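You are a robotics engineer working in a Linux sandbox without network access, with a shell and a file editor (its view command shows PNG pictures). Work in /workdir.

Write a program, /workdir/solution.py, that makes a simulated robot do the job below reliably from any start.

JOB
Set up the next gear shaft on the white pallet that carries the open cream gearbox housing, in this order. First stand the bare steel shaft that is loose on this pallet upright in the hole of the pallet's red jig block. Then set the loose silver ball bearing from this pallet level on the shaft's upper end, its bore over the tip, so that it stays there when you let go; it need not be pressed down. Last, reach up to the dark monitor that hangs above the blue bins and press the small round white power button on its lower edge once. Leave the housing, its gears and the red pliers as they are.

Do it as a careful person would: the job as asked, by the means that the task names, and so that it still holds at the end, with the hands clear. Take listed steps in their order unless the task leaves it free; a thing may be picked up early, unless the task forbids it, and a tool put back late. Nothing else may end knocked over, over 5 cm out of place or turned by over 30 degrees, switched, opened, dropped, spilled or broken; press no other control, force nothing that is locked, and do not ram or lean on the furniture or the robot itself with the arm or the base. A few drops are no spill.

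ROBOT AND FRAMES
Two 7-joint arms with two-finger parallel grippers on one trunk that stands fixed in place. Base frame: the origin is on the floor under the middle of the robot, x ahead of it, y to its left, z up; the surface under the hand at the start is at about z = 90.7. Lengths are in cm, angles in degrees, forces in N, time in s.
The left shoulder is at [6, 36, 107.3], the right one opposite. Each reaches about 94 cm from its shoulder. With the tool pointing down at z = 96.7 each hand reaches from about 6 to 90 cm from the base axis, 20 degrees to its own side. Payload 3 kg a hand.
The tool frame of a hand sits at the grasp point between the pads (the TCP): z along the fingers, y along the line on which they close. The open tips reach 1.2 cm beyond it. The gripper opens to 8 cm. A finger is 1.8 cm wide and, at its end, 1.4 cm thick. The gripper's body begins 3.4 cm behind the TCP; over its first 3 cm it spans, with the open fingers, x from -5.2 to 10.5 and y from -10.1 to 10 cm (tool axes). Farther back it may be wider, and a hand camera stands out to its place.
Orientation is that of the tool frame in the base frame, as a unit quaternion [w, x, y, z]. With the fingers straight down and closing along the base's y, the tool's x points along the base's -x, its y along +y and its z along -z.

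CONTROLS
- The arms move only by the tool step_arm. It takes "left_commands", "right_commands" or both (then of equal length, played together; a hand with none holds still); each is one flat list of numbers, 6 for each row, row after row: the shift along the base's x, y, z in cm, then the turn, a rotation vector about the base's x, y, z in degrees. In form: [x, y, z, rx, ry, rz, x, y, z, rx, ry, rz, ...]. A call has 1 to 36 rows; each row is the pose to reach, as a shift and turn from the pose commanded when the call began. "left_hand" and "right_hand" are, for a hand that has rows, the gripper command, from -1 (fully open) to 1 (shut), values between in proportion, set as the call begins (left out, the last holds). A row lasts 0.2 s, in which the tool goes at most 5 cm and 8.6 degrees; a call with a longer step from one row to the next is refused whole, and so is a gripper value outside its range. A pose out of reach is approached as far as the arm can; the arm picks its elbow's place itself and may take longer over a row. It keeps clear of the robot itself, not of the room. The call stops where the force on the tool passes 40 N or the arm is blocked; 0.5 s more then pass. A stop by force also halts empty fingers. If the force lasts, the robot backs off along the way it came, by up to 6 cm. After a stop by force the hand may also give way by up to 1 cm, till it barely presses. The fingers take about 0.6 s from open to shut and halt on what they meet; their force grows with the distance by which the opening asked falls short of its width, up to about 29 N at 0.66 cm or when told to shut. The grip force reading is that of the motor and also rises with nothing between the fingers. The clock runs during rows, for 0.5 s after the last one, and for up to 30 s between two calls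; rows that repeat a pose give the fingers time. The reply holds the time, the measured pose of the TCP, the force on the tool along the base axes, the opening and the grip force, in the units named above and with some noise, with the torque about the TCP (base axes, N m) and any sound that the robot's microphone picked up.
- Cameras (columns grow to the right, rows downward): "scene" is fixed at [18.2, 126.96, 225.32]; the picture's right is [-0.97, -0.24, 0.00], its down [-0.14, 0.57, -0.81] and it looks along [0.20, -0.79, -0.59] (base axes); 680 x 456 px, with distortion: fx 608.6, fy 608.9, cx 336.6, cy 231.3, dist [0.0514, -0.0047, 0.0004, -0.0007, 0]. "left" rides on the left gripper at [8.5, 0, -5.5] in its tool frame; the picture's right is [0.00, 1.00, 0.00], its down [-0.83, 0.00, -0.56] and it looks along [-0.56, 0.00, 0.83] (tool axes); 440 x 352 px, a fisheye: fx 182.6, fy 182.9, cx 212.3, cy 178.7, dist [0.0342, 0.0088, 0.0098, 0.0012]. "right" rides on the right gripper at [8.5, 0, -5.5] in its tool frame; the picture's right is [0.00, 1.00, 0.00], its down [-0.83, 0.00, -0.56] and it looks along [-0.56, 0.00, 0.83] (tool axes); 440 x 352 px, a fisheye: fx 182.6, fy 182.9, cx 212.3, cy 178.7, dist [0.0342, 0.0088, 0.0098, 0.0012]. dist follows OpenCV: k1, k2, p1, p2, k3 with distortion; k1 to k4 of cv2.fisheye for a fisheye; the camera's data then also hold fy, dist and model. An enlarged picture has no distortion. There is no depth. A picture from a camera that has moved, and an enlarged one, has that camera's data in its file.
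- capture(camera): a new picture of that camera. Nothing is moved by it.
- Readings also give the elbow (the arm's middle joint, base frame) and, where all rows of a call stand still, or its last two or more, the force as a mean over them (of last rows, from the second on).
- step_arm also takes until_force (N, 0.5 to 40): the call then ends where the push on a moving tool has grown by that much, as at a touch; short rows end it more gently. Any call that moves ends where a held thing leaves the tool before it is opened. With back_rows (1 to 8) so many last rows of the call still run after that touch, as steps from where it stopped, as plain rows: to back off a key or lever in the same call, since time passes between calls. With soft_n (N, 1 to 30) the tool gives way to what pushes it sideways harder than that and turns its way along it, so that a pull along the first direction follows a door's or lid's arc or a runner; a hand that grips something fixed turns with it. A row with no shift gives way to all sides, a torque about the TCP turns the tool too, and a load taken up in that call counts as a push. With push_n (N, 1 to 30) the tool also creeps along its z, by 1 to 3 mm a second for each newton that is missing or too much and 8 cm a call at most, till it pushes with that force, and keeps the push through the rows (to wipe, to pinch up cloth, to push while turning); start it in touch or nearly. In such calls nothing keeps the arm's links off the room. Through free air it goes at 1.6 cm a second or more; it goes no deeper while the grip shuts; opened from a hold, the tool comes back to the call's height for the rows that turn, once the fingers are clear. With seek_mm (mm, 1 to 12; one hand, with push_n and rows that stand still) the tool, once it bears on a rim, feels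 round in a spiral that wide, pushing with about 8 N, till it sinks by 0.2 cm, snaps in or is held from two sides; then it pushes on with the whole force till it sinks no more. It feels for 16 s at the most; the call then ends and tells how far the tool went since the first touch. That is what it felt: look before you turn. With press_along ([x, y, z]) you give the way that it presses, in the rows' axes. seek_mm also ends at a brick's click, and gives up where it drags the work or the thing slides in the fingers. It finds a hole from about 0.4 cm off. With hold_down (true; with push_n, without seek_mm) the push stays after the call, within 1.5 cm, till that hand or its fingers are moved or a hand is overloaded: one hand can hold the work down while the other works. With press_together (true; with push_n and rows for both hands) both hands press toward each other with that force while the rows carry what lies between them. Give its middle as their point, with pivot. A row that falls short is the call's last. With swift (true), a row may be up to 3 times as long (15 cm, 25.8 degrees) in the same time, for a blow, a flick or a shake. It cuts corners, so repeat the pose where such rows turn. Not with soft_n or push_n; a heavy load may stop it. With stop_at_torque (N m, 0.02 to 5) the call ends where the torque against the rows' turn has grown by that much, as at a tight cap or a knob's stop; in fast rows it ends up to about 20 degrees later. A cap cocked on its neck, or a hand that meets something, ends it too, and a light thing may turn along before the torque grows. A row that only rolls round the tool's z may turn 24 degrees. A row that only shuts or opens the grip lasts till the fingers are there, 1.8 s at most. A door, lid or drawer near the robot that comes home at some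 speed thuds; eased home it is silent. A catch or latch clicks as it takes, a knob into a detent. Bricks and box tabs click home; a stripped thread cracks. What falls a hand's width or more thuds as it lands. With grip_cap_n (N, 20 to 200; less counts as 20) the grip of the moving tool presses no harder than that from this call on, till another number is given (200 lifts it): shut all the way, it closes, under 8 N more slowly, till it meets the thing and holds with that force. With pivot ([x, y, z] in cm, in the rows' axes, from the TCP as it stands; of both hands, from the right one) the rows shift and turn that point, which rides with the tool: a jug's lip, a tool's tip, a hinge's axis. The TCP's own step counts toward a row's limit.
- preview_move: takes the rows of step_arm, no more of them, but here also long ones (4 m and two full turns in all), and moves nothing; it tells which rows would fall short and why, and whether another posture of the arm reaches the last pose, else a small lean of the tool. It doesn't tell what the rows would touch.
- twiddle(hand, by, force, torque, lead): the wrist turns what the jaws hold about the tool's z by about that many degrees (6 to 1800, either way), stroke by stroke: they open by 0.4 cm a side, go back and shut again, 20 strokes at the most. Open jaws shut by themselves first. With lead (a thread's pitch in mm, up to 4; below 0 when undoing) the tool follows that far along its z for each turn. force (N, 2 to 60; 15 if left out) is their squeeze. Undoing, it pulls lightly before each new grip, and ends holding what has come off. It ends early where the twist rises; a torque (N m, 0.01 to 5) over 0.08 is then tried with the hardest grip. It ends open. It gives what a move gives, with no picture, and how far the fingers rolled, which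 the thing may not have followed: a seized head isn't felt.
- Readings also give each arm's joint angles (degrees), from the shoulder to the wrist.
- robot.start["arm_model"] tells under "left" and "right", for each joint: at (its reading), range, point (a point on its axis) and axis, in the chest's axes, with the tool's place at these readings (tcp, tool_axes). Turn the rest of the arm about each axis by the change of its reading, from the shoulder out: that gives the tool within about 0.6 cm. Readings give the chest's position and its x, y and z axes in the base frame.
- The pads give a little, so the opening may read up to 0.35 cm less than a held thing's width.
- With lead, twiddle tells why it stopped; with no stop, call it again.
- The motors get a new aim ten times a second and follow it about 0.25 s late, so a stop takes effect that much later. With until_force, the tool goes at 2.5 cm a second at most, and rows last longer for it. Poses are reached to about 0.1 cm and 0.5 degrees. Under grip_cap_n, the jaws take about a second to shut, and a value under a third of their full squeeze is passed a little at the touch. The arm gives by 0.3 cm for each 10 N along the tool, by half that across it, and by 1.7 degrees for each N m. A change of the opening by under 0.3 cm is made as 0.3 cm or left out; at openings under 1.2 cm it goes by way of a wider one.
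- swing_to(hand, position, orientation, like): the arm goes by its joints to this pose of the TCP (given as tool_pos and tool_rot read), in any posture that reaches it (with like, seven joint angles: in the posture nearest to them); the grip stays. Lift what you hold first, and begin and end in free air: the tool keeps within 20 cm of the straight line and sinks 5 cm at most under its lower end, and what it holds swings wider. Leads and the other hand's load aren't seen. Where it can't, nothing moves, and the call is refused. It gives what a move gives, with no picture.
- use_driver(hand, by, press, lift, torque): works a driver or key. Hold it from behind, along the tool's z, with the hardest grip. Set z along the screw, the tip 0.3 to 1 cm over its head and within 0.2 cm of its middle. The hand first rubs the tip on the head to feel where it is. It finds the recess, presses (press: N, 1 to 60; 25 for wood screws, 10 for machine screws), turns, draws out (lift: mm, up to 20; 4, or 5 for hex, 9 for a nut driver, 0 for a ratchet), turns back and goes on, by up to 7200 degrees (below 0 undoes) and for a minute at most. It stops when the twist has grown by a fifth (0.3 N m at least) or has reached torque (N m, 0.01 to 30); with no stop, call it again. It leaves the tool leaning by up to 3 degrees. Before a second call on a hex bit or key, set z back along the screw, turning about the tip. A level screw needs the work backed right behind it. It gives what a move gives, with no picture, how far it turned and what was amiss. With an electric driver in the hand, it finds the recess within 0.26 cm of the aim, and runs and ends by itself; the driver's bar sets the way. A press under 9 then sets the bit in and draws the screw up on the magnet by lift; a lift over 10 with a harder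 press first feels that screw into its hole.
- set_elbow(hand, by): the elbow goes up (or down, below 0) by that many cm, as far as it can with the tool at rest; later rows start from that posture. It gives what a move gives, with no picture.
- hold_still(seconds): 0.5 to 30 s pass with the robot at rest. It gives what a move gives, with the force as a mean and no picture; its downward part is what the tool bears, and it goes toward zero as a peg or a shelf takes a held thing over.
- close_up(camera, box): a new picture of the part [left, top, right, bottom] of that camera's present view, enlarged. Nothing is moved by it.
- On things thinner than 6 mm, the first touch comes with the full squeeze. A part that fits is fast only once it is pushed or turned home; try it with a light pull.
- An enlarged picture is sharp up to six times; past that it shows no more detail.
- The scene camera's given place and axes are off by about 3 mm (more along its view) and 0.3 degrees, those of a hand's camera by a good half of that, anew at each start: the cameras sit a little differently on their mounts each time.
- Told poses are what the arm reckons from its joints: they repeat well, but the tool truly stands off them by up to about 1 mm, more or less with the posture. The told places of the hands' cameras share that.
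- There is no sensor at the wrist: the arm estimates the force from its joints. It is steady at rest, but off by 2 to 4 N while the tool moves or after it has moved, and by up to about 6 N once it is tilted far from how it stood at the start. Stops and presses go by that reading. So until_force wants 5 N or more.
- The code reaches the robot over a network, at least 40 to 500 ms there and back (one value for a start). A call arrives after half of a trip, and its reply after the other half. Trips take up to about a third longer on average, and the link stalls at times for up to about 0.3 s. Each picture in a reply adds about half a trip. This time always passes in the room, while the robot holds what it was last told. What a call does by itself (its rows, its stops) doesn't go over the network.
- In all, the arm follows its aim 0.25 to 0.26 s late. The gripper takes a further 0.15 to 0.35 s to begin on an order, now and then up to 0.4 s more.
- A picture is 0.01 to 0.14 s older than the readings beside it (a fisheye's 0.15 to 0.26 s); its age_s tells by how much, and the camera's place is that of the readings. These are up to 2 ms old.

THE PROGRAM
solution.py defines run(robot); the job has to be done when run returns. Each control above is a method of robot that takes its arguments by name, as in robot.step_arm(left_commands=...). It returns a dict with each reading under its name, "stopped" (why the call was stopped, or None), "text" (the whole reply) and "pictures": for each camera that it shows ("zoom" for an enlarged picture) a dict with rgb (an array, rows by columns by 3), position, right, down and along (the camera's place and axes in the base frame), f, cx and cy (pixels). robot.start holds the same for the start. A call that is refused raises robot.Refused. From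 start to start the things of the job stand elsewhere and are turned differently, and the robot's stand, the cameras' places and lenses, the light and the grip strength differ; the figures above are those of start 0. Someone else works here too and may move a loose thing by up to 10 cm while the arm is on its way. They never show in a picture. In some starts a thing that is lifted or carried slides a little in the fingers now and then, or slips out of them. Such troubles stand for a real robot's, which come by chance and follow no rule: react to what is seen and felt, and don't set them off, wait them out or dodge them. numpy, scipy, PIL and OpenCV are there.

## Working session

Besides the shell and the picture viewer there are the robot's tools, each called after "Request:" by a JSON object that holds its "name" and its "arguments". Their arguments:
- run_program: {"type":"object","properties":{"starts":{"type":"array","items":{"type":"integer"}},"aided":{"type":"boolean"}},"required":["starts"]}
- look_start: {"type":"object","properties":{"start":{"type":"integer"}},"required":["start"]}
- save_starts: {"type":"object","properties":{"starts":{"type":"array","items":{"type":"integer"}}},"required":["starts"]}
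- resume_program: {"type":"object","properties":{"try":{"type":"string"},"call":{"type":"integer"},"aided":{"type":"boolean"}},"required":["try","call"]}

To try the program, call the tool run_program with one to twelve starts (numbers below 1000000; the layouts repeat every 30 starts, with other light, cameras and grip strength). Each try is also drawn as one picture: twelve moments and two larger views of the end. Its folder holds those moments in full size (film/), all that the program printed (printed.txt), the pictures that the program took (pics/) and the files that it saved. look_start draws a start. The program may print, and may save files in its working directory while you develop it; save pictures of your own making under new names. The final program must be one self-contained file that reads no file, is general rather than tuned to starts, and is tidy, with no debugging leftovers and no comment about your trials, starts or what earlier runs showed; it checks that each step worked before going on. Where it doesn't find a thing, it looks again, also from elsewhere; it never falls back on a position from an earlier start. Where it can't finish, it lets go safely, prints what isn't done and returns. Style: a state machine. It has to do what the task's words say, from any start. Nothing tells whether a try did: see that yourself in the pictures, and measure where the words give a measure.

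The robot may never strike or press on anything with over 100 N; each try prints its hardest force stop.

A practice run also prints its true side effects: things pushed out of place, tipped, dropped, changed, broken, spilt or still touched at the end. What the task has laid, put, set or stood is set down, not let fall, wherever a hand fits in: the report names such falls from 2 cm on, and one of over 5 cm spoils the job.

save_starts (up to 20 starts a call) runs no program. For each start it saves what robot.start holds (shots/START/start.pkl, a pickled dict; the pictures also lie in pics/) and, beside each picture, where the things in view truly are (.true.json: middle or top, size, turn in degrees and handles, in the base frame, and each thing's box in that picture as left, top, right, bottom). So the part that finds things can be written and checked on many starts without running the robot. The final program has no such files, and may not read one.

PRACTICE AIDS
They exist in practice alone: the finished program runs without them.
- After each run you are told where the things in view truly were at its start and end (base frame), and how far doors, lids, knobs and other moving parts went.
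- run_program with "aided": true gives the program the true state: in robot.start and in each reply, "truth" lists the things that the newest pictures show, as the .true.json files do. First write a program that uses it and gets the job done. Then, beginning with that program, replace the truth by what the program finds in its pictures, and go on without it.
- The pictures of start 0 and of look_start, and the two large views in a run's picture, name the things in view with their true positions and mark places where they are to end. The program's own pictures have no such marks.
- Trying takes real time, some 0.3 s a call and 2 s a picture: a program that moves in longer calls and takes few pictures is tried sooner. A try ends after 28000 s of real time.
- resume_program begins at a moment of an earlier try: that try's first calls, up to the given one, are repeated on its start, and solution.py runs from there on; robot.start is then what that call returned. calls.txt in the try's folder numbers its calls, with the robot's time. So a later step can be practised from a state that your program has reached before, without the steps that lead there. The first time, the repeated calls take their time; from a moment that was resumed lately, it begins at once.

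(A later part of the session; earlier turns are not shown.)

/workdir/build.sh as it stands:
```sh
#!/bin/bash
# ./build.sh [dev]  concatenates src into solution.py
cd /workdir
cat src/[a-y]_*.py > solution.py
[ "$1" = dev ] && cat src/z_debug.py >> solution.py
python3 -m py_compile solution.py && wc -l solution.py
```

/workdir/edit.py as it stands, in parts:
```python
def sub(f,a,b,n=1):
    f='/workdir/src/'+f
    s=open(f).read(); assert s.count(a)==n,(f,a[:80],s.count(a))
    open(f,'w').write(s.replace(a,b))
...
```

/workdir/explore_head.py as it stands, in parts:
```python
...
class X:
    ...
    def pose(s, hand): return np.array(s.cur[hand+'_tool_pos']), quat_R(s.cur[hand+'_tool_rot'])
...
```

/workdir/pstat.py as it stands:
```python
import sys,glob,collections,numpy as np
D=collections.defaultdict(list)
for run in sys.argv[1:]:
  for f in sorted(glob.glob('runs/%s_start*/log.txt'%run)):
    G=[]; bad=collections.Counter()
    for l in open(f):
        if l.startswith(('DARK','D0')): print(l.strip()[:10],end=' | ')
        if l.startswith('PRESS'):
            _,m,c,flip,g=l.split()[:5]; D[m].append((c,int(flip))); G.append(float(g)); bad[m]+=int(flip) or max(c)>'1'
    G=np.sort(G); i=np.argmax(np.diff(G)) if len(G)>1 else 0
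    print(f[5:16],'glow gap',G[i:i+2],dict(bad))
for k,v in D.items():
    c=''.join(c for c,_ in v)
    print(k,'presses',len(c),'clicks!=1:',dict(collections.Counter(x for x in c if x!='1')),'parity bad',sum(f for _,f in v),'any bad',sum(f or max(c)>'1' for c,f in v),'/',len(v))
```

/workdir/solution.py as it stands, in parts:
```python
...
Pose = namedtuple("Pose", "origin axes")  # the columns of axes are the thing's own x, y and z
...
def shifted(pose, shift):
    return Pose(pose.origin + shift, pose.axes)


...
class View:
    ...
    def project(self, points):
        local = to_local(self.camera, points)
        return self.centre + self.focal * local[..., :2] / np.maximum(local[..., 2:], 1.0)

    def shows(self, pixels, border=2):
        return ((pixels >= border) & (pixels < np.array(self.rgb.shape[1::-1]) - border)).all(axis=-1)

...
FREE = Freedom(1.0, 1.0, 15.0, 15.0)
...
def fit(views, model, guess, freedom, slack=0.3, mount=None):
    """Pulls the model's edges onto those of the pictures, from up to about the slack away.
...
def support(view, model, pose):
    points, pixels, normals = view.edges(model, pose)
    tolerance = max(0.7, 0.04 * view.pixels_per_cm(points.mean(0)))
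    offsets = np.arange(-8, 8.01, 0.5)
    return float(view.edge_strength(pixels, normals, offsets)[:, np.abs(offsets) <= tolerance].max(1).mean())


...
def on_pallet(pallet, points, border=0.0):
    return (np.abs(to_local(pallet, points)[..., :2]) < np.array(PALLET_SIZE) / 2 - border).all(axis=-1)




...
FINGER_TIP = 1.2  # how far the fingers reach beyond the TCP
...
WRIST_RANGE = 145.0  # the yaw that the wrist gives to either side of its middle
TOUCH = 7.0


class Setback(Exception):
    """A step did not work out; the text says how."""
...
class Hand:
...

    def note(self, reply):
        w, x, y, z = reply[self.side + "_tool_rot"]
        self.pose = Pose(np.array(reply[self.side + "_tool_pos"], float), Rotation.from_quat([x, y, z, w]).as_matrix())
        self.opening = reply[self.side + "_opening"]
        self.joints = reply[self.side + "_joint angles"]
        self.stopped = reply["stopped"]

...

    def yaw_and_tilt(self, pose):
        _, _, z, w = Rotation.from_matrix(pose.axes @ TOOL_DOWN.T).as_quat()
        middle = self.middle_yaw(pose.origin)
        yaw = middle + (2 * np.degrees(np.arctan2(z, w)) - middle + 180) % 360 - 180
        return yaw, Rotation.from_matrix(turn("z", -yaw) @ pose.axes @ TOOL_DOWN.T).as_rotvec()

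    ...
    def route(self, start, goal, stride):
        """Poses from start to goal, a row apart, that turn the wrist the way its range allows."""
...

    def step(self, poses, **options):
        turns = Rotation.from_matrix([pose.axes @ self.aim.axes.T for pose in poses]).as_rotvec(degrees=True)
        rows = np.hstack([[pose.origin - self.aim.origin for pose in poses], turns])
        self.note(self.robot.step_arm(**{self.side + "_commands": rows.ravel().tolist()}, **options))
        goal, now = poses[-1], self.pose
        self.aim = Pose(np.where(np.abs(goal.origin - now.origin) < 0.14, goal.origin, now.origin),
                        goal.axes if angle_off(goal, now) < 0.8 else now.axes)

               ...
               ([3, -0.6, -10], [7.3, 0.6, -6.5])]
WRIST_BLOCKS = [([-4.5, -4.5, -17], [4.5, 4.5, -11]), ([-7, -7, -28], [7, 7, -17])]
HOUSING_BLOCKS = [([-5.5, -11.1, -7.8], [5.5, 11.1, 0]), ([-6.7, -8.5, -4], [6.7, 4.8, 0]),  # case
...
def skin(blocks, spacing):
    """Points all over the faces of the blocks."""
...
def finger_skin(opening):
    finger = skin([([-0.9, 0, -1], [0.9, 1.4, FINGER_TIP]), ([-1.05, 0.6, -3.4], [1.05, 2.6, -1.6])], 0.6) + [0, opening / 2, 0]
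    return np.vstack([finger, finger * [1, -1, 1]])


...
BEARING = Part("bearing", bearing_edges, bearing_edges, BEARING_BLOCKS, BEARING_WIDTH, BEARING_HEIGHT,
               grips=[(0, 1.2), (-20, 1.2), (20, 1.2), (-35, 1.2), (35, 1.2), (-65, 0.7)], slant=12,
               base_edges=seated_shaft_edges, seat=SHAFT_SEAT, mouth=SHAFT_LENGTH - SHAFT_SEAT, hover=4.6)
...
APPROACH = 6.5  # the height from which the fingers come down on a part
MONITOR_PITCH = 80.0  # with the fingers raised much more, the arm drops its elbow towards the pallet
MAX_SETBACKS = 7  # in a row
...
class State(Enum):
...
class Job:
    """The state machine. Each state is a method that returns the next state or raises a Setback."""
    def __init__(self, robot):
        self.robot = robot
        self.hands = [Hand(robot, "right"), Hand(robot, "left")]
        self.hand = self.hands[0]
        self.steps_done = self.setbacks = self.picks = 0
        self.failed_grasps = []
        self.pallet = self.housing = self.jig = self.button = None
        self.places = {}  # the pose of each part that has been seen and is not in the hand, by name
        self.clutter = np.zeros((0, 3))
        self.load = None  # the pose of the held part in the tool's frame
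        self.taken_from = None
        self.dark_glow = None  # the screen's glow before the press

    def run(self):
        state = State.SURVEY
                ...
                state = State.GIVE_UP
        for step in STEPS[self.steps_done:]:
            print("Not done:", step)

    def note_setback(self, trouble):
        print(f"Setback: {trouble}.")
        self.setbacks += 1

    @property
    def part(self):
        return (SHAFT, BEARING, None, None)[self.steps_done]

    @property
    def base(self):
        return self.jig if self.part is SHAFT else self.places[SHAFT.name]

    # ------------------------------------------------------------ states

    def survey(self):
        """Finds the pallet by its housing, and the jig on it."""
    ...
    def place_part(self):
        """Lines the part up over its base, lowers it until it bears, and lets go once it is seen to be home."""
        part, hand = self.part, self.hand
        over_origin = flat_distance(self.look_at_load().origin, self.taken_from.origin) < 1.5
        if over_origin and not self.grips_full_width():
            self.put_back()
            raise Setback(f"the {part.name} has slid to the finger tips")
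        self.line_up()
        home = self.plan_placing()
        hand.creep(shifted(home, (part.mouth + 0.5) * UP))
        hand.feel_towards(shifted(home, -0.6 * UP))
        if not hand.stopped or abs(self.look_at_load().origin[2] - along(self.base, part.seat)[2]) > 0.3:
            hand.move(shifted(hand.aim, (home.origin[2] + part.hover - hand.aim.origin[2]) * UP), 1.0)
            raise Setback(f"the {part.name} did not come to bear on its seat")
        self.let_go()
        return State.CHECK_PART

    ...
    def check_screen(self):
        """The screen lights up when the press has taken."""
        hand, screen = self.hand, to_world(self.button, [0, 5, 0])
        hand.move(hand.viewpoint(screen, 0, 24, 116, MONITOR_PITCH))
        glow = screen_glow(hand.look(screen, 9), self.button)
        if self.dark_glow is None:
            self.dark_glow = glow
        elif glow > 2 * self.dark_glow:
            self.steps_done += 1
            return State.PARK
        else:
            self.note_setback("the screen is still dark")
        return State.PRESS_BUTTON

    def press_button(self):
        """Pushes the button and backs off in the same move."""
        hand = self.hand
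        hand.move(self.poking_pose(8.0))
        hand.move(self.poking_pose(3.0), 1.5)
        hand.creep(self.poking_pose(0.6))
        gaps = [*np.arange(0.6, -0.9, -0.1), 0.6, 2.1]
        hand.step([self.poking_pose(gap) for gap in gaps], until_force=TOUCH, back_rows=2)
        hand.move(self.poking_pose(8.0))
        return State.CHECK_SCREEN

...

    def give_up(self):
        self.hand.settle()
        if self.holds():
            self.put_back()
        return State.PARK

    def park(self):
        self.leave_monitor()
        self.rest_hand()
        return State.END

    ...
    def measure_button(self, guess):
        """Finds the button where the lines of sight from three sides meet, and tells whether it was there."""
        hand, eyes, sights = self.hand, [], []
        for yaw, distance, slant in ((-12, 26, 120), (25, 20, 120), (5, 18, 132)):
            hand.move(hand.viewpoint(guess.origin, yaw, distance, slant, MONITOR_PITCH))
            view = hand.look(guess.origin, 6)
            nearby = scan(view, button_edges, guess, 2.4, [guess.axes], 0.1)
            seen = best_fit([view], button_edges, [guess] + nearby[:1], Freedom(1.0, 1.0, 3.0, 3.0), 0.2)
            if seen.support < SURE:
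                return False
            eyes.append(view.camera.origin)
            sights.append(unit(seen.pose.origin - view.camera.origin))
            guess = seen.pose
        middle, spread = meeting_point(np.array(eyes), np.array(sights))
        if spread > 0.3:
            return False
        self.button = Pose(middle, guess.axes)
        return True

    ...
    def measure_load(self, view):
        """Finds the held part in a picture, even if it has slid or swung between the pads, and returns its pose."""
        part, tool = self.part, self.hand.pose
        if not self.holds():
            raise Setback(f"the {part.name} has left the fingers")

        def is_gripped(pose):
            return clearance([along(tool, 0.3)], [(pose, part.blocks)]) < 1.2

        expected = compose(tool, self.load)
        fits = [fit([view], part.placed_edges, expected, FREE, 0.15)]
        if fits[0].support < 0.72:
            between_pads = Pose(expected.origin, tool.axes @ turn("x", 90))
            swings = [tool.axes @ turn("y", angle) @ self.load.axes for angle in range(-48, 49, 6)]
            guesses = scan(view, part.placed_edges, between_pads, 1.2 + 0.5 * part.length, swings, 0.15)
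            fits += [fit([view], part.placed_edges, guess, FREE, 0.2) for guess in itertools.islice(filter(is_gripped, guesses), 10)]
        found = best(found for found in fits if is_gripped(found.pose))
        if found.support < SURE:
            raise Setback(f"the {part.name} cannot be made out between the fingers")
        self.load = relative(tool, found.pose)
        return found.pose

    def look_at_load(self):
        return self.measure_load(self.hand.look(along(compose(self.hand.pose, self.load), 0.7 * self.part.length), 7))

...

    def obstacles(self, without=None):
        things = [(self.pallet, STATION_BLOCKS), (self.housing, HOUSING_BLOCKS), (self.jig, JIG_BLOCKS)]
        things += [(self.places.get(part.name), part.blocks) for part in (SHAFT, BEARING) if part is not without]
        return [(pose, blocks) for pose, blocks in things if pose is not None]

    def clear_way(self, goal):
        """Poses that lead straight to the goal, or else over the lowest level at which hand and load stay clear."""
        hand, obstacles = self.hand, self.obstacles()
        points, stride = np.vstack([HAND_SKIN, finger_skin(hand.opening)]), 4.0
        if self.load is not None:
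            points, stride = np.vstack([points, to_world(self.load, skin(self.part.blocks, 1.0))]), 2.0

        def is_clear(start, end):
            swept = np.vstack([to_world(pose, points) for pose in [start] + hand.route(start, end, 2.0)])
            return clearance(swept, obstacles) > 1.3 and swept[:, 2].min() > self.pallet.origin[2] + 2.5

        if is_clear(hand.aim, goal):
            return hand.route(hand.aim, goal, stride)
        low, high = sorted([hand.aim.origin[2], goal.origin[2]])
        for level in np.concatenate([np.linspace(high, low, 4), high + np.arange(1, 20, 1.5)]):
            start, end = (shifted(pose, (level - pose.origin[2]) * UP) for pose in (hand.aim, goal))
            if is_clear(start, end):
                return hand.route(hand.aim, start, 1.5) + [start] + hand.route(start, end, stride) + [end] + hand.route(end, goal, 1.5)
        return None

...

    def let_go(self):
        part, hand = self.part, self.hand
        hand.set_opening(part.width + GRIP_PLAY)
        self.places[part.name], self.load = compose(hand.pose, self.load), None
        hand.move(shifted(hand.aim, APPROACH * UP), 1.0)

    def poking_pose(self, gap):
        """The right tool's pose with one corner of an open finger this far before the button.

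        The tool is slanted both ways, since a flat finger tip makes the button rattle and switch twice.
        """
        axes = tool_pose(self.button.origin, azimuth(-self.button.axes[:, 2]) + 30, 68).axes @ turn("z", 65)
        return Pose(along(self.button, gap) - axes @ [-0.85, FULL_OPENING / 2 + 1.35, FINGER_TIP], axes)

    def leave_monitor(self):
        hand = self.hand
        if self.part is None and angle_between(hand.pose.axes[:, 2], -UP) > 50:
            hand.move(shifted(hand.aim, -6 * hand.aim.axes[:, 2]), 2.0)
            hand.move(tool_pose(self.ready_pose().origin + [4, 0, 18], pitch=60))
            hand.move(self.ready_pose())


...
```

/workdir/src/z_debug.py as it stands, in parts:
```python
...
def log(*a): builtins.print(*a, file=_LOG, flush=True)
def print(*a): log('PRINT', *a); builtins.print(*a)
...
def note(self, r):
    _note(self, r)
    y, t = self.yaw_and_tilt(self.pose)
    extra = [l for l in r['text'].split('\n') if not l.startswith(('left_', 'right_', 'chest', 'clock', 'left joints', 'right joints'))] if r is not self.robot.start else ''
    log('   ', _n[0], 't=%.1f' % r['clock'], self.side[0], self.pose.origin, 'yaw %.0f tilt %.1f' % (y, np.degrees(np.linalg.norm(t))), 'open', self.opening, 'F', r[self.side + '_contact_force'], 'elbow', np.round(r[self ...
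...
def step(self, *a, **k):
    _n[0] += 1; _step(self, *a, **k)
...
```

```bash
cd /workdir; python3 pstat.py 034; grep -h "FIRST\|FAILED" runs/034*/log.txt
```

```text
DARK 0.340 | 034_start10 glow gap [0.79 1.39] {'+0.00+0.00': 4, '+0.25+0.00': 4, '-0.25+0.00': 2, '+0.00+0.25': 4, '+0.00-0.25': 7}
DARK 0.342 | 034_start11 glow gap [0.74 1.48] {'+0.00+0.00': 1, '+0.25+0.00': 4, '-0.25+0.00': 2, '+0.00+0.25': 4, '+0.00-0.25': 6}
DARK 0.340 | 034_start5/ glow gap [0.55 1.58] {'+0.00+0.00': 4, '+0.25+0.00': 4, '-0.25+0.00': 3, '+0.00+0.25': 4, '+0.00-0.25': 8}
+0.00+0.00 presses 144 clicks!=1: {'2': 1} parity bad 9 any bad 9 / 36
+0.25+0.00 presses 144 clicks!=1: {'2': 8} parity bad 9 any bad 12 / 36
-0.25+0.00 presses 144 clicks!=1: {'2': 3} parity bad 6 any bad 7 / 36
+0.00+0.25 presses 144 clicks!=1: {'2': 7} parity bad 9 any bad 12 / 36
+0.00-0.25 presses 144 clicks!=1: {'2': 10, '3': 2} parity bad 16 any bad 21 / 36
FIRST [-26. -15.  46. 110.   2.  13.  75.]
FIRST [-20.   4.  47.  93. -38.  20. 103.]
FIRST [-103.  -20.  119.   84.   18.   18.   64.]
```

```bash
cd /workdir; ./build.sh dev; for f in runs/02[125]_*/log.txt; do grep -n "left the tool\|has left the fingers\|slid to the finger\|cannot be made out" $f | sed "s|^|${f:5:11} |" | sed 's/ F \[.*stopped in row/ row/; s/(right hand).*//; s/(left hand).*//' | cut -c1-130; done | head -50
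```

```text
1277 solution.py
021_start37 48:    26 t=54.1 r [ 54.51  -0.8  106.73] yaw 205 tilt 0.2 open 0.0 row 6 
021_start37 49:PRINT Setback: the right hand fell short: stopped in row 6 
021_start37 81:    44 t=89.7 r [ 54.18  -0.25 105.81] yaw 200 tilt 0.5 open 0.0 row 5 
021_start37 82:PRINT Setback: the right hand fell short: stopped in row 5 
021_start45 46:    25 t=47.2 r [ 52.07 -13.68 105.09] yaw 25 tilt 0.2 open 1.33 row 4 
021_start45 47:PRINT Setback: the right hand fell short: stopped in row 4 
021_start47 102:    59 t=128.3 l [ 65.24  12.89 103.77] yaw -115 tilt 1.0 open 0.0 row 8 
021_start47 103:PRINT Setback: the left hand fell short: stopped in row 8 
022_start39 100:    50 t=91.9 r [58.43  7.65 97.9 ] yaw 70 tilt 0.0 open 3.62 row 7 
022_start39 101:PRINT Setback: the right hand fell short: stopped in row 7 
022_start39 113:PRINT Setback: the bearing has left the fingers.
022_start39 152:    72 t=132.3 r [ 58.49   7.71 108.2 ] yaw 70 tilt 0.3 open 3.61 row 8 
022_start39 153:PRINT Setback: the right hand fell short: stopped in row 8 
022_start39 165:PRINT Setback: the bearing has left the fingers.
022_start39 196:    90 t=162.1 r [ 58.43   7.57 102.66] yaw 70 tilt 0.2 open 0.0 row 4 
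022_start39 197:PRINT Setback: the right hand fell short: stopped in row 4 
022_start39 222:    103 t=186.6 r [58.23  7.67 97.93] yaw 75 tilt 0.0 open 3.64 row 7 
022_start39 223:PRINT Setback: the right hand fell short: stopped in row 7 
022_start39 235:PRINT Setback: the bearing has left the fingers.
022_start39 267:    123 t=224.0 r [58.02  7.68 98.  ] yaw 75 tilt 0.2 open 2.88 row 6 
022_start39 268:PRINT Setback: the right hand fell short: stopped in row 6 
022_start39 280:PRINT Setback: the bearing has left the fingers.
025_start58 121:    63 t=140.7 r [ 57.45   9.   104.73] yaw 85 tilt 0.2 open 2.59 row 6 
025_start58 122:PRINT Setback: the right hand fell short: stopped in row 6 
025_start59 122:    63 t=115.5 l [ 60.49   4.4  100.56] yaw 20 tilt 0.1 open 2.67 row 4 
025_start59 123:PRINT Setback: the left hand fell short: stopped in row 4 
```

```bash
cd /workdir && python3 - <<'E'
import glob,re
for f in sorted(glob.glob('runs/02[2-5]_*/log.txt')):
    prev=None
    for l in open(f):
        m=re.match(r'\s+(\d+) t=([\d.]+) (\w) \[(.*?)\].*q \[(.*?)\]',l)
        if m:
            if prev and m.group(1)==prev.group(1) and int(m.group(1))>0: print(f[5:16],prev.group(2),prev.group(5),'->',m.group(2),m.group(4),m.group(5))
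            prev=m
E
cat src/b_models.py src/c_vision.py
```

```text
024_start24 184.9 -88  12 130 112  -9  75  45 -> 188.8  47.26  -3.78 116.96  12  -8  24 112   3  75  35
# ---------------------------------------------------------------- edge models
# A model gives, for an eye placed in the thing's own frame, rows of [point, direction] on its visible edges.

EDGE_SPACING = 0.15


def segment(start, end, spacing=EDGE_SPACING):
    start, end = np.array(start, float), np.array(end, float)
    count = max(1, int(np.linalg.norm(end - start) / spacing))
    points = start + np.outer((np.arange(count) + 0.5) / count, end - start)
    return np.hstack([points, np.tile(unit(end - start), (count, 1))])


def polygon(corners, height, spacing=EDGE_SPACING):
    corners = [(x, y, height) for x, y in corners]
    return np.vstack([segment(a, b, spacing) for a, b in zip(corners, corners[1:] + corners[:1])])


def circle(radius, height, spacing=EDGE_SPACING):
    angles = np.linspace(0, 2 * np.pi, int(2 * np.pi * radius / spacing), endpoint=False)
    cos, sin, zero = np.cos(angles), np.sin(angles), np.zeros_like(angles)
    return np.column_stack([radius * cos, radius * sin, zero + height, -sin, cos, zero])


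def flanks(radius, low, high, eye):
    """The two outlines of a cylinder."""
    spread = np.arccos(min(1.0, radius / max(np.hypot(eye[0], eye[1]), 1e-6)))
    angles = np.arctan2(eye[1], eye[0]) + np.array([-spread, spread])
    feet = radius * np.column_stack([np.cos(angles), np.sin(angles)])
    return np.vstack([segment([*foot, low], [*foot, high]) for foot in feet])


def unhidden(edges, eye, solid):
    """The edges whose line of sight does not pass through the solid, which is a test of radius and height."""
    steps = np.geomspace(0.04, 12.0, 32)[:, None, None]
    probes = edges[:, :3] + steps * unit(eye - edges[:, :3])
    return edges[~solid(np.hypot(probes[..., 0], probes[..., 1]), probes[..., 2]).any(axis=0)]


SHAFT_RIMS = np.vstack([circle(radius, height) for radius, height in SHAFT_PROFILE])
BEARING_RIMS = np.vstack([circle(radius, height, 0.2) for radius, height in BEARING_PROFILE + [(2.35, 0.09)]])


def shaft_edges(eye):
    """The shaft; its origin is the middle of its foot."""
    radii, heights = zip(*SHAFT_PROFILE)
    sides = [flanks(radius, low, high, eye)
             for (radius, low), (next_radius, high) in zip(SHAFT_PROFILE, SHAFT_PROFILE[1:]) if radius == next_radius]
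    return unhidden(np.vstack([SHAFT_RIMS, *sides]), eye,
                    lambda radius, height: radius < np.interp(height, heights, radii, left=0, right=0) - 0.005)


def seated_shaft_edges(eye):
    """What shows of the shaft while its foot is in the jig."""
    edges = shaft_edges(eye)
    return edges[edges[:, 2] > HOLE_DEPTH]


def bearing_edges(eye):
    """The bearing; its origin is the middle of its lower face."""
    radii, heights = zip(*BEARING_PROFILE)
    edges = np.vstack([BEARING_RIMS, flanks(BEARING_WIDTH / 2, 0.09, BEARING_HEIGHT - 0.09, eye)])
    return unhidden(edges, eye, lambda radius, height: (height > 0.1) & (radius < radii[-1] - 0.005)
                    & (height < np.interp(radius, radii, heights, left=0) - 0.01))


JIG_OUTLINE = polygon(np.array([(1, 1), (-1, 1), (-1, -1), (1, -1)]) * JIG_SIZE[:2] / 2, -0.08, 0.3)
JIG_HOLE = circle(HOLE_RADIUS, -0.05, 0.08)


def jig_edges(eye):
    """The jig's top; its origin is the middle of the hole's mouth."""
    return np.vstack([JIG_OUTLINE, JIG_HOLE])


def filled_jig_edges(eye):
    """The jig's top while the shaft hides its hole."""
    return JIG_OUTLINE


HOUSING_EDGES = np.vstack([
    polygon([(4.3, -10.5), (5.3, -8.5), (6.7, -8.5), (6.7, 4.8), (5.3, 4.8), (5.3, 9.3), (4.6, 10.5), (3.4, 11.05),
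             (-3.4, 11.05), (-4.6, 10.5), (-5.3, 9.3), (-5.3, 4.8), (-6.7, 4.8), (-6.7, -8.5), (-5.3, -8.5),
             (-4.3, -10.5), (-3.2, -11.05), (3.2, -11.05)], 0, 0.5),
    polygon([(3, -8.4), (3, 8.3), (-3, 8.3), (-3, -8.4)], 0, 0.5),
    *[segment([side * 6.7, y + offset, 0], [side * 9.1, y + offset, 0], 0.3)
      for side, y in ((1, -5.3), (-1, 1.3)) for offset in (-0.7, 0.7)]])


def housing_edges(eye):
    """The housing's rim and the two shaft ends that stick out of it; its origin is the middle of the rim."""
    return HOUSING_EDGES


def pallet_edges(eye):
    """The pallet's top; its origin is the middle of it."""
    x, y = np.array(PALLET_SIZE) / 2
    half = [(x, PALLET_CHAMFER - y), (x, y - PALLET_CHAMFER), (x - PALLET_CHAMFER, y), (PALLET_CHAMFER - x, y)]
    return polygon(half + [(-a, -b) for a, b in half], 0, 0.6)


BUTTON_RIM = circle(BUTTON_RADIUS, -0.02, 0.05)
BEZEL_LINES = np.vstack([segment([-4, y, z], [4, y, z], 0.25) for y, z in ((0.95, -0.2), (-0.85, -0.35))])
FACING_ROBOT = np.array([[0.0, 0.0, -1.0], [-1.0, 0.0, 0.0], [0.0, 1.0, 0.0]])


def button_edges(eye):
    """The power button on the monitor's lower bezel; its origin is the middle of its face, and its z points out."""
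    return np.vstack([BUTTON_RIM, BEZEL_LINES])


# ---------------------------------------------------------------- pictures and model fitting

class View:
    """An enlarged hand-camera picture. The mount is the camera's shift and turn off its told pose."""

    def __init__(self, picture, mount):
        self.rgb = np.asarray(picture["rgb"], np.float32)
        self.smooth = cv2.GaussianBlur(self.rgb, (0, 0), 0.8)
        self.focal = float(picture["f"])
        self.centre = np.array([picture["cx"], picture["cy"]], float)
        self.told = camera_pose(picture)
        self.remount(mount)

    def remount(self, mount):
        self.camera = compose(self.told, Pose(mount[:3], Rotation.from_rotvec(mount[3:]).as_matrix()))

    def project(self, points):
        local = to_local(self.camera, points)
        return self.centre + self.focal * local[..., :2] / np.maximum(local[..., 2:], 1.0)

    def shows(self, pixels, border=2):
        return ((pixels >= border) & (pixels < np.array(self.rgb.shape[1::-1]) - border)).all(axis=-1)

    def pixels_per_cm(self, point):
        return self.focal / max(to_local(self.camera, point)[2], 1.0)

    def plan(self, centre, reach, step):
        """The level plane round the centre as seen from above; rows run along x, columns along y."""
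        places = centre + square_grid(reach, step)
        return sample(self.smooth, self.project(places), cv2.BORDER_CONSTANT), places

    def edges(self, model, pose):
        """The points of the model's edges, their pixels and the edges' normals there."""
        edges = model(to_local(pose, self.camera.origin))
        points = to_world(pose, edges[:, :3])
        pixels = self.project(points)
        tangents = self.project(points + 0.01 * edges[:, 3:] @ pose.axes.T) - pixels
        return points, pixels, unit(np.column_stack([-tangents[:, 1], tangents[:, 0]]) + 1e-9)

    def grain(self, blur):
        """For each pixel the doubled angle of its edge, as a vector whose length saturates with the contrast."""
        gx, gy = (cv2.Sobel(self.smooth, cv2.CV_32F, *order, scale=1 / 8) for order in ((1, 0), (0, 1)))
        tensor = np.dstack([(gx * gx - gy * gy).mean(2), (2 * gx * gy).mean(2), (gx * gx + gy * gy).mean(2)])
        tensor = cv2.GaussianBlur(tensor, (0, 0), max(0.8, blur))
        return tensor[..., :2] / (tensor[..., 2:] + 3 * np.percentile(tensor[..., 2], 30) + 2.0)

    def edge_strength(self, pixels, normals, offsets):
        """From 0 to 1, how clearly an edge crosses each normal at each of the evenly spaced offsets."""
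        tangents = np.column_stack([normals[:, 1], -normals[:, 0]])
        lines = pixels[:, None] + offsets[:, None] * normals[:, None]
        colours = np.mean([sample(self.smooth, lines + side * tangents[:, None]) for side in (-3, -1.5, 0, 1.5, 3)], 0)
        spacing = offsets[1] - offsets[0]
        slope = np.sqrt((np.gradient(colours, spacing, axis=1) ** 2).mean(2))
        crest = np.maximum(slope - ndimage.gaussian_filter1d(slope, 2.0 / spacing, axis=1), 0)
        peaks = crest / (ndimage.maximum_filter1d(crest, int(3 / spacing) | 1, axis=1) + 1e-6)
        return self.shows(pixels)[:, None] * peaks ** 2 * crest ** 2 / (crest ** 2 + 0.5)


def camera_pose(picture):
    return Pose(np.array(picture["position"], float), np.column_stack([picture[k] for k in ("right", "down", "along")]))


def square_grid(reach, step):
    count = np.ceil(reach / step - 1e-6)
    ticks = np.arange(-count, count + 1) * step
    return np.stack(np.meshgrid(ticks, ticks, [0.0], indexing="ij"), axis=-1)[:, :, 0]


def sample(image, pixels, border=cv2.BORDER_REPLICATE):
    return cv2.remap(image, pixels.astype(np.float32), None, cv2.INTER_LINEAR, borderMode=border)


def scan(view, model, plane, reach, orientations, step=0.2):
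    """Poses on a square of the plane's x and y at which the model's edges agree with the picture, best first."""
    grain = view.grain(0.35 * step * view.pixels_per_cm(plane.origin))
    half = min(reach, 12 * step)
    shifts = square_grid(half, step).reshape(-1, 3) @ plane.axes.T
    found = []
    for tile in to_world(plane, square_grid(reach - half, 2 * half).reshape(-1, 3)):
        for axes in orientations:
            points, pixels, normals = view.edges(model, Pose(tile, axes))
            if not view.shows(pixels).any():
                continue
            pick = slice(None, None, 1 + len(points) // 160)
            nx, ny = normals[pick].T
            seen = sample(grain, view.project(shifts[:, None] + points[pick]), cv2.BORDER_CONSTANT)
            score = (seen[..., 0] * (nx * nx - ny * ny) + seen[..., 1] * 2 * nx * ny).mean(1)
            found.append((score.max(), Pose(tile + shifts[score.argmax()], axes)))
    return [pose for _, pose in sorted(found, key=lambda entry: -entry[0])]


Fit = namedtuple("Fit", "pose support mount")
Freedom = namedtuple("Freedom", "shift rise tilt spin")  # how far a fit may take a pose from its guess

ON_PALLET = Freedom(1.0, 0.1, 0.3, 3.0)
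RESTING = Freedom(1.0, 1.0, 0.1, 15.0)
STANDING = Freedom(1.0, 0.3, 3.0, 3.0)
FREE = Freedom(1.0, 1.0, 15.0, 15.0)
MOUNT_FREEDOM = np.array([0.25] * 3 + [np.radians(0.25)] * 3)


def fit(views, model, guess, freedom, slack=0.3, mount=None):
    """Pulls the model's edges onto those of the pictures, from up to about the slack away.

    With a mount given, the camera's mount is fitted too. The support is the share of the model that lies on edges.
    """
    spread = np.array([freedom.shift] * 2 + [freedom.rise] + list(np.radians([freedom.tilt] * 2 + [freedom.spin])))
    stiffness = np.concatenate([spread, MOUNT_FREEDOM if mount is not None else np.full(6, 1e-6)]) ** -2.0
    pose, drift = guess, np.concatenate([np.zeros(6), np.zeros(6) if mount is None else mount])
    for share in (1.0, 0.6, 0.35, 0.2, 0.1, 0.0, 0.0):
        terms = [edge_terms(view, model, pose, share * slack) for view in views]
        change = np.zeros(12)
        for _ in range(5):
            matrix, pull = np.diag(stiffness), -stiffness * drift
            for jacobian, offsets, strength, width in terms:
                near = strength * np.exp(-0.5 * ((offsets - (jacobian @ change)[:, None]) / width) ** 2)
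                mass = near.sum(1) * (offsets[1] - offsets[0])
                target = near @ offsets / (near.sum(1) + 1e-9)
                weight = mass / (mass + 0.15) / (2.0 * width) ** 2
                matrix = matrix + jacobian.T @ (jacobian * weight[:, None])
                pull = pull + jacobian.T @ (weight * target)
            change = np.linalg.solve(matrix, pull)
        drift += change
        pose = Pose(pose.origin + change[:3], Rotation.from_rotvec(change[3:6]).as_matrix() @ pose.axes)
        if mount is not None:
            mount = drift[6:].copy()
            for view in views:
                view.remount(mount)
    return Fit(pose, float(np.mean([support(view, model, pose) for view in views])), mount)


def edge_terms(view, model, pose, slack):
    """How each edge point moves along its normal with the pose and the mount, and the edges that lie near it."""
    points, pixels, normals = view.edges(model, pose)
    width = max(1.2, slack * view.pixels_per_cm(points.mean(0)))
    offsets = np.arange(-2.5 * width - 3, 2.5 * width + 3.01, 0.5 if width < 4 else 1.0)
    local = np.maximum(to_local(view.camera, points), [-np.inf, -np.inf, 1.0])
    gain = np.column_stack([normals, -(normals * local[:, :2]).sum(1) / local[:, 2]]) * view.focal / local[:, 2:]
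    world_gain = gain @ view.camera.axes.T
    jacobian = np.hstack([world_gain, np.cross(points - pose.origin, world_gain), -gain, np.cross(gain, local)])
    return jacobian, offsets, view.edge_strength(pixels, normals, offsets), width


def support(view, model, pose):
    points, pixels, normals = view.edges(model, pose)
    tolerance = max(0.7, 0.04 * view.pixels_per_cm(points.mean(0)))
    offsets = np.arange(-8, 8.01, 0.5)
    return float(view.edge_strength(pixels, normals, offsets)[:, np.abs(offsets) <= tolerance].max(1).mean())


def best(fits):
    return max(fits, key=lambda found: found.support, default=Fit(None, 0.0, None))


def best_fit(views, model, guesses, freedom, slack=0.3):
    return best(fit(views, model, guess, freedom, slack) for guess in guesses)


def colour_patches(view, centre, reach, test, thickness):
    """Middle and yaw of the long side of each patch of a colour on the level plane round the centre, largest first."""
    step = 0.25
    image, places = view.plan(centre, reach, step)
    kernel = np.ones((int(thickness / step),) * 2, np.uint8)
    mask = cv2.morphologyEx(test(*np.moveaxis(image, 2, 0)).astype(np.uint8), cv2.MORPH_CLOSE, np.ones((3, 3), np.uint8))
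    labels, count = ndimage.label(cv2.morphologyEx(mask, cv2.MORPH_OPEN, kernel))
    patches = []
    for points in sorted((places[labels == label + 1] for label in range(count)), key=len, reverse=True)[:4]:
        middle, sides, yaw = cv2.minAreaRect(points[:, :2].astype(np.float32))
        patches.append((np.append(middle, centre[2]), yaw + (90 if sides[1] > sides[0] else 0)))
    return patches


def is_teal(red, green, blue):
    return (green > 1.4 * red + 8) & (blue > 1.2 * red) & (green > 0.7 * blue)


def is_red(red, green, blue):
    return (red > 1.35 * green + 10) & (red > 1.2 * blue + 10)


def yawed(*yaws):
    return [turn("z", yaw) for yaw in yaws]


def spot_housing(view):
    """The open housing, told from other gearboxes by the row of teal gears that shows inside its rim."""
    guesses = [guess for middle, yaw in colour_patches(view, WORK_AREA + (HOUSING_HEIGHT + 2) * UP, 40, is_teal, 1.2)
               for guess in scan(view, housing_edges, upright(middle - 2 * UP), 3.5,
                                 yawed(*[yaw + side + off for side in (90, 270) for off in (-3, 0, 3)]), 0.3)[:3]]
    return best_fit([view], housing_edges, guesses, STANDING)


def spot_pallet(view, housing):
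    yaw = (azimuth(housing.axes[:, 0]) + 90) % 180 - 90
    guesses = scan(view, pallet_edges, upright(housing.origin - HOUSING_HEIGHT * UP), 14, yawed(yaw), 0.3)
    return best_fit([view], pallet_edges, guesses[:3], STANDING)


def spot_jig(view, pallet, model):
    guesses = [guess for middle, yaw in colour_patches(view, along(pallet, JIG_SIZE[2]), 24, is_red, 2.5)
               for guess in scan(view, model, upright(middle), 2.4,
                                 yawed(*[yaw + side + off for side in (0, 90) for off in range(-12, 13, 3)]))[:3]]
    return best_fit([view], model, [guess for guess in guesses if on_pallet(pallet, guess.origin)], ON_PALLET)


def spot_button(view, expected):
    orientations = [axes @ FACING_ROBOT for axes in yawed(-24, -12, 0, 12, 24)]
    guesses = scan(view, button_edges, Pose(expected, FACING_ROBOT), 16, orientations, 0.12)
    return best_fit([view], button_edges, guesses[:8], FREE, 0.2)


def screen_glow(view, button):
    """How bright the screen above the button is, measured against the bezel beside it."""
    screen = square_grid(3.5, 0.25) + [0, 6, -0.3]
    bezel = square_grid(3.5, 0.25) * [1, 0.12, 0] + [0, 0, -0.2]
    screen, bezel = (np.median(sample(view.smooth, view.project(to_world(button, patch)))) for patch in (screen, bezel))
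    return float((screen + 10) / (bezel + 10))


def clutter_round(view, pallet, place, radius):
    """Points of the pallet, beyond this radius from the place, where the picture shows something other than bare top."""
    step = 0.1
    image, places = view.plan(np.append(place[:2], pallet.origin[2] + 0.5), radius + 4.0, step)
    contrast = cv2.morphologyEx(image, cv2.MORPH_GRADIENT, np.ones((3, 3), np.uint8)).max(2)
    outside = np.linalg.norm((places - place)[..., :2], axis=-1) > radius
    labels, _ = ndimage.label((contrast > 24) & outside & on_pallet(pallet, places, 0.6) & view.shows(view.project(places), 6))
    large = [label + 1 for label, (rows, columns) in enumerate(ndimage.find_objects(labels))
             if np.hypot(rows.stop - rows.start, columns.stop - columns.start) * step > 1.6]
    return places[np.isin(labels, large)]


def on_pallet(pallet, points, border=0.0):
    return (np.abs(to_local(pallet, points)[..., :2]) < np.array(PALLET_SIZE) / 2 - border).all(axis=-1)
```

```bash
cd /workdir && cat edit.py && python3 - <<'EOF'
exec(open('edit.py').read())
sub(J,'''        self.dark_glow = None  # the screen's glow before the press
''','''        self.dark_glow = None  # the screen's glow before the press
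        self.button_tried = False  # since it was last measured
''',1)
sub(J,'''        """The screen lights up when the press has taken."""''','''        """Looks whether the screen has lit up, which shows that the press has taken."""''',1)
sub(J,'''            self.dark_glow = glow
        elif glow > 2 * self.dark_glow:
            self.steps_done += 1
            return State.PARK
        else:
            self.note_setback("the screen is still dark")
        return State.PRESS_BUTTON
''','''            self.dark_glow = glow
        if glow > 2 * self.dark_glow:
            self.steps_done += 1
            return State.PARK
        if self.button_tried:
            raise Setback("the screen is still dark")
        return State.PRESS_BUTTON
''',1)
sub(J,'''        gaps = [*np.arange(0.6, -0.9, -0.1), 0.6, 2.1]
        hand.step([self.poking_pose(gap) for gap in gaps], until_force=TOUCH, back_rows=2)
''','''        inwards, outwards = np.arange(0.6, -0.9, -0.1), [0.6, 2.1]
        hand.step([self.poking_pose(gap) for gap in (*inwards, *outwards)], until_force=TOUCH, back_rows=len(outwards))
        self.button_tried = True
''',1)
sub(J,'''        self.button = Pose(middle, guess.axes)
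''','''        self.button, self.button_tried = Pose(middle, guess.axes), False
''',1)
sub(J,'''        """The right tool's pose with one corner of an open finger this far before the button.

        The tool is slanted both ways, since a flat finger tip makes the button rattle and switch twice.
        """''','''        """The right tool's pose, slanted both ways, with one corner of an open finger this far before the button."""''',1)
sub(J,"MONITOR_PITCH = 80.0  # with the fingers raised much more, the arm drops its elbow towards the pallet","MONITOR_PITCH = 80.0  # lets the camera see the monitor while the elbow stays high above the pallet",1)
sub(J,'''    def give_up(self):
''','''    def give_up(self):
        """Sets down whatever is still in the hand."""
''',1)
sub(J,'''    def park(self):
''','''    def park(self):
        """Takes the hand clear of the work."""
''',1)
sub(J,'''    def leave_monitor(self):
''','''    def leave_monitor(self):
        """Backs a raised hand away from the monitor and brings it down over the pallet."""
''',1)
sub(J,'''    def let_go(self):
''','''    def let_go(self):
        """Opens the fingers and lifts them off the part."""
''',1)
sub(J,'''    @property
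    def part(self):
''','''    @property
    def part(self):
        """The part that is to be placed next, if any."""
''',1)
sub(J,'''    @property
    def base(self):
''','''    @property
    def base(self):
        """The pose of the thing that takes this part."""
''',1)
sub(J,'''    def obstacles(self, without=None):
''','''    def obstacles(self, without=None):
        """The pose and the blocks of each thing whose place is known."""
''',1)
sub(D,'''    def note(self, reply):
''','''    def note(self, reply):
        """Takes over the readings of a reply."""
''',1)
sub(D,'''    def step(self, poses, **options):
''','''    def step(self, poses, **options):
        """One call with a row for each pose."""
''',1)
sub(D,'''    def yaw_and_tilt(self, pose):
''','''    def yaw_and_tilt(self, pose):
        """A tool pose's yaw, within half a turn of the wrist's middle, and its tilt as a rotation vector."""
''',1)
sub(D,"TOUCH = 7.0\n","TOUCH = 7.0  # the force that counts as a touch\n",1)
sub(C,'''def support(view, model, pose):
''','''def support(view, model, pose):
    """From 0 to 1, how well the model's edges lie on those of the picture."""
''',1)
EOF
cat > build.sh <<'E'
#!/bin/bash
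# ./build.sh [dev]  concatenates src into solution.py
cd /workdir
python3 - <<'P'
import glob
open('solution.py','w').write('\n\n\n'.join(open(f).read().strip('\n') for f in sorted(glob.glob('src/[a-y]_*.py')))+'\n')
P
[ "$1" = dev ] && cat src/z_debug.py >> solution.py
python3 -m py_compile solution.py && wc -l solution.py
E
./build.sh; python3 -m pyflakes solution.py 2>&1 | head; python3 - <<'E'
import re,ast
s=open('/workdir/solution.py').read(); t=ast.parse(s)
names={n.name for n in ast.walk(t) if isinstance(n,(ast.FunctionDef,ast.ClassDef))}|{x.id for n in t.body if isinstance(n,ast.Assign) for x in n.targets if isinstance(x,ast.Name)}|set(re.findall(r'self\.(\w+)',s))
print('used once:',[n for n in names if len(re.findall(r'\b'+n+r'\b',s))<2])
print('long lines',[(i+1,len(l)) for i,l in enumerate(s.split('\n')) if len(l)>125])
print([l for l in s.split('\n') if 'print(' in l or 'open(' in l])
E
```

```text
def sub(f,a,b,n=1):
    f='/workdir/src/'+f
    s=open(f).read(); assert s.count(a)==n,(f,a[:80],s.count(a))
    open(f,'w').write(s.replace(a,b))
def between(f,a,b,new):
    f='/workdir/src/'+f
    s=open(f).read(); i=s.index(a); j=s.index(b,i) if b else len(s)
    open(f,'w').write(s[:i]+new+s[j:])
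A,B,C,D,E,J='a_head.py','b_models.py','c_vision.py','d_hand.py','e_clear.py','f_job.py'
1216 solution.py
python3.13: No module named pyflakes
used once: []
long lines [(452, 127), (637, 128), (763, 128), (1035, 133), (1076, 135)]
['            print("Not done:", step)', '        print(f"Setback: {trouble}.")']
```

```bash
cd /workdir && python3 - <<'EOF'
exec(open('edit.py').read())
sub(C,'''    labels, _ = ndimage.label((contrast > 24) & outside & on_pallet(pallet, places, 0.6) & view.shows(view.project(places), 6))
''','''    in_sight = on_pallet(pallet, places, 0.6) & view.shows(view.project(places), 6)
    labels, _ = ndimage.label((contrast > 24) & outside & in_sight)
''',1)
sub(E,'''    finger = skin([([-0.9, 0, -1], [0.9, 1.4, FINGER_TIP]), ([-1.05, 0.6, -3.4], [1.05, 2.6, -1.6])], 0.6) + [0, opening / 2, 0]
''','''    finger = skin(FINGER_BLOCKS, 0.6) + [0, opening / 2, 0]
''',1)
sub(E,'''WRIST_BLOCKS =''','''FINGER_BLOCKS = [([-0.9, 0, -1], [0.9, 1.4, FINGER_TIP]), ([-1.05, 0.6, -3.4], [1.05, 2.6, -1.6])]
WRIST_BLOCKS =''',1)
sub(J,'''        if not hand.stopped or abs(self.look_at_load()''','''        if not hand.stopped or abs(self.look_at_load()''',1)
sub(J,'''            fits += [fit([view], part.placed_edges, guess, FREE, 0.2) for guess in itertools.islice(filter(is_gripped, guesses), 10)]
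''','''            gripped = itertools.islice(filter(is_gripped, guesses), 10)
            fits += [fit([view], part.placed_edges, guess, FREE, 0.2) for guess in gripped]
''',1)
sub(J,'''                return hand.route(hand.aim, start, 1.5) + [start] + hand.route(start, end, stride) + [end] + hand.route(end, goal, 1.5)
''','''                across = [start, *hand.route(start, end, stride), end]
                return hand.route(hand.aim, start, 1.5) + across + hand.route(end, goal, 1.5)
''',1)
EOF
./build.sh; awk 'length>125{print FNR": "$0}' solution.py
./build.sh dev; cat >> solution.py <<'E'

# dev: first press misses, the first hand finds no grasp on the bearing
_mb=Job.measure_button; _c=[0]
def _mb2(self,g):
    r=_mb(self,g); _c[0]+=1
    if _c[0]==1 and r: self.button=shifted(self.button,1.5*self.button.axes[:,2])
    return r
Job.measure_button=_mb2
_g=Job.grasps; _first=[]
def _g2(self,hand):
    if self.part is BEARING:
        if not _first: _first.append(hand)
        if hand is _first[0]: return []
    return _g(self,hand)
Job.grasps=_g2
E
```

```text
1220 solution.py
765:             self.housing, self.pallet = (upright(pose.origin, azimuth(pose.axes[:, 0])) for pose in (housing.pose, pallet.pose))
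1289 solution.py
```

Request:
{"name": "run_program", "arguments": {"starts": [7,12]}}

```text
start 7: the program ran to its end; ended at 277 s after 127 calls; force stops 0; side effects: none; picture: runs/035_start7/film.png
truly, at the start (base frame, cm): steel shaft middle [54.6, -0.8, 97.4], turned -155.0 degrees; near jig's hole top [64.5, -0.1, 92.8], turned 166.0 degrees; ball bearing middle [63.3, 14.0, 92.7], turned -143.0 degrees; mouth of the shaft's upper journal top [54.6, -0.8, 101.9], turned -155.0 degrees; oil bottle cap middle [88.2, -22.2, 130.2], turned -180.0 degrees; oil bottle middle [88.2, -22.2, 126.3], turned -180.0 degrees; 5 mm hex driver bit middle [89.4, 23.1, 108.2], turned -180.0 degrees; thumb screw middle [66.5, 64.3, 100.8], turned 180.0 degrees; pliers handle middle [51.9, 17.0, 92.6], turned to 30.0 degrees (shut 0.0, open 38.0); gearbox cover middle [46.4, -66.8, 102.9], turned -180.0 degrees; parts bin middle [99.4, -36.0, 129.4], turned -180.0 degrees; track roller middle [68.6, -34.2, 88.0], turned to 0.0 degrees (shut 0.0, open 360.0); track roller middle [68.6, -38.7, 88.0], turned to 0.0 degrees (shut 0.0, open 360.0); cross screwdriver middle [77.0, 48.0, 93.5], turned -172.0 degrees; track roller middle [68.6, -29.6, 88.0], turned to 0.0 degrees (shut 0.0, open 360.0); track roller middle [68.6, 29.5, 88.0], turned to 0.0 degrees (shut 0.0, open 360.0)
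truly, at the end (base frame, cm): steel shaft middle [64.5, -0.1, 98.2], turned -155.0 degrees; near jig's hole top [64.5, -0.1, 92.8], turned 166.0 degrees; ball bearing middle [64.5, -0.1, 103.4], turned -143.0 degrees; mouth of the shaft's upper journal top [64.5, -0.1, 102.7], turned -155.0 degrees; monitor power button middle [82.0, 2.3, 146.6], slid to -0.0 (shut 0.0, open 0.2); track roller middle [36.0, -38.7, 88.0], turned to 0.0 degrees (shut 0.0, open 360.0); gearbox cover middle [46.4, -66.8, 102.9], turned -180.0 degrees; track roller middle [36.0, -34.2, 88.0], turned to 0.0 degrees (shut 0.0, open 360.0); track roller middle [36.0, -43.3, 88.0], turned to 0.0 degrees (shut 0.0, open 360.0); track roller middle [36.0, 29.5, 88.0], turned to 0.0 degrees (shut 0.0, open 360.0); track roller middle [36.0, -29.6, 88.0], turned to 0.0 degrees (shut 0.0, open 360.0); track roller middle [36.0, -47.8, 88.0], turned to 0.0 degrees (shut 0.0, open 360.0); pliers handle middle [51.9, 17.0, 92.6], turned to 30.0 degrees (shut 0.0, open 38.0); track roller middle [36.0, 25.0, 88.0], turned to 0.0 degrees (shut 0.0, open 360.0); track roller middle [36.0, -25.1, 88.0], turned to 0.0 degrees (shut 0.0, open 360.0); track roller middle [36.0, -52.4, 88.0], turned to -0.0 degrees (shut 0.0, open 360.0)
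truly, parts that move: pliers handle turns from 0 (shut) to 38 (open) degrees: 30 at the start, 30 to 30 on the way, 30 at the end; track roller turns from 0 (shut) to 360 (open) degrees: 0 at the start, 0 to 0 on the way, 0 at the end; track roller turns from 0 (shut) to 360 (open) degrees: 0 at the start, 0 to 0 on the way, 0 at the end; track roller turns from 0 (shut) to 360 (open) degrees: 0 at the start, 0 to 0 on the way, 0 at the end; track roller turns from 0 (shut) to 360 (open) degrees: 0 at the start, 0 to 0 on the way, 0 at the end; track roller turns from 0 (shut) to 360 (open) degrees: 0 at the start, 0 to 0 on the way, 0 at the end; track roller turns from 0 (shut) to 360 (open) degrees: 0 at the start, 0 to 0 on the way, 0 at the end; track roller turns from 0 (shut) to 360 (open) degrees: 0 at the start, 0 to 0 on the way, 0 at the end
Setback: the screen is still dark.

start 12: the program ran to its end; ended at 244 s after 127 calls; force stops 0; side effects: none; picture: runs/035_start12/film.png
truly, at the start (base frame, cm): steel shaft middle [62.8, -16.6, 97.4], turned -129.0 degrees; near jig's hole top [60.3, -7.1, 92.8], turned -4.0 degrees; ball bearing middle [57.7, 3.5, 92.7], turned -61.0 degrees; mouth of the shaft's upper journal top [62.8, -16.6, 101.9], turned -129.0 degrees; thumb screw middle [61.5, 49.3, 100.8], turned 180.0 degrees; gearbox cover middle [61.5, 59.1, 102.9], turned 180.0 degrees; parts bin middle [91.9, -26.5, 129.4], turned 180.0 degrees; input shaft middle [39.9, -19.3, 99.8], turned to -0.0 degrees (shut 0.0, open 360.0); small gear assembly middle [39.5, -19.3, 99.8], turned -180.0 degrees; finished output shaft middle [61.4, 60.5, 99.8], turned to 0.0 degrees (shut 0.0, open 360.0); cross screwdriver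 middle [72.0, 33.0, 93.5], turned -172.0 degrees; parts bin middle [94.4, -51.0, 129.4], turned -180.0 degrees; parts bin middle [91.9, -15.0, 129.4], turned -180.0 degrees; press ram middle [97.5, 41.5, 121.4], slid to -0.0 (shut 0.0, open 6.1); gearbox housing middle [61.5, 59.1, 95.9], turned 180.0 degrees; large gear assembly middle [39.5, -12.7, 99.8], turned -180.0 degrees
truly, at the end (base frame, cm): steel shaft middle [60.3, -7.0, 98.2], turned -128.0 degrees; near jig's hole top [60.3, -7.1, 92.8], turned -4.0 degrees; ball bearing middle [60.3, -7.0, 103.4], turned -61.0 degrees; mouth of the shaft's upper journal top [60.3, -7.0, 102.7], turned -128.0 degrees; monitor power button middle [77.0, -12.7, 146.6], slid to -0.0 (shut 0.0, open 0.2); thumb screw middle [61.5, 49.3, 100.8], turned 180.0 degrees; input shaft middle [39.9, -19.3, 99.8], turned to 0.0 degrees (shut 0.0, open 360.0); small gear assembly middle [39.5, -19.3, 99.8], turned -180.0 degrees; gearbox cover middle [61.5, 59.1, 102.9], turned 180.0 degrees; large gear assembly middle [39.5, -12.7, 99.8], turned -180.0 degrees; output shaft middle [39.4, -12.7, 99.8], turned to -0.0 degrees (shut 0.0, open 360.0); gearbox housing middle [39.5, -14.0, 95.9], turned -180.0 degrees; finished output shaft middle [61.4, 60.5, 99.8], turned to 0.0 degrees (shut 0.0, open 360.0); track roller middle [31.0, -40.1, 88.0], turned to 0.0 degrees (shut 0.0, open 360.0); track roller middle [31.0, -35.5, 88.0], turned to 0.0 degrees (shut 0.0, open 360.0); track roller middle [31.0, -44.6, 88.0], turned to 0.0 degrees (shut 0.0, open 360.0)
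truly, parts that move: input shaft turns from 0 (shut) to 360 (open) degrees: -0 at the start, -0 to -0 on the way, 0 at the end; finished output shaft turns from 0 (shut) to 360 (open) degrees: 0 at the start, 0 to 0 on the way, 0 at the end; press ram slides from 0 (shut) to 61 (open) mm: -0 at the start, -0 to -0 on the way, -0 at the end; output shaft turns from 0 (shut) to 360 (open) degrees: 0 at the start, 0 to 0 on the way, -0 at the end; track roller turns from 0 (shut) to 360 (open) degrees: 0 at the start, 0 to 0 on the way, 0 at the end; track roller turns from 0 (shut) to 360 (open) degrees: 0 at the start, 0 to 0 on the way, 0 at the end; track roller turns from 0 (shut) to 360 (open) degrees: 0 at the start, 0 to 0 on the way, 0 at the end; track roller turns from 0 (shut) to 360 (open) degrees: 0 at the start, 0 to 0 on the way, 0 at the end
Setback: the screen is still dark.
```

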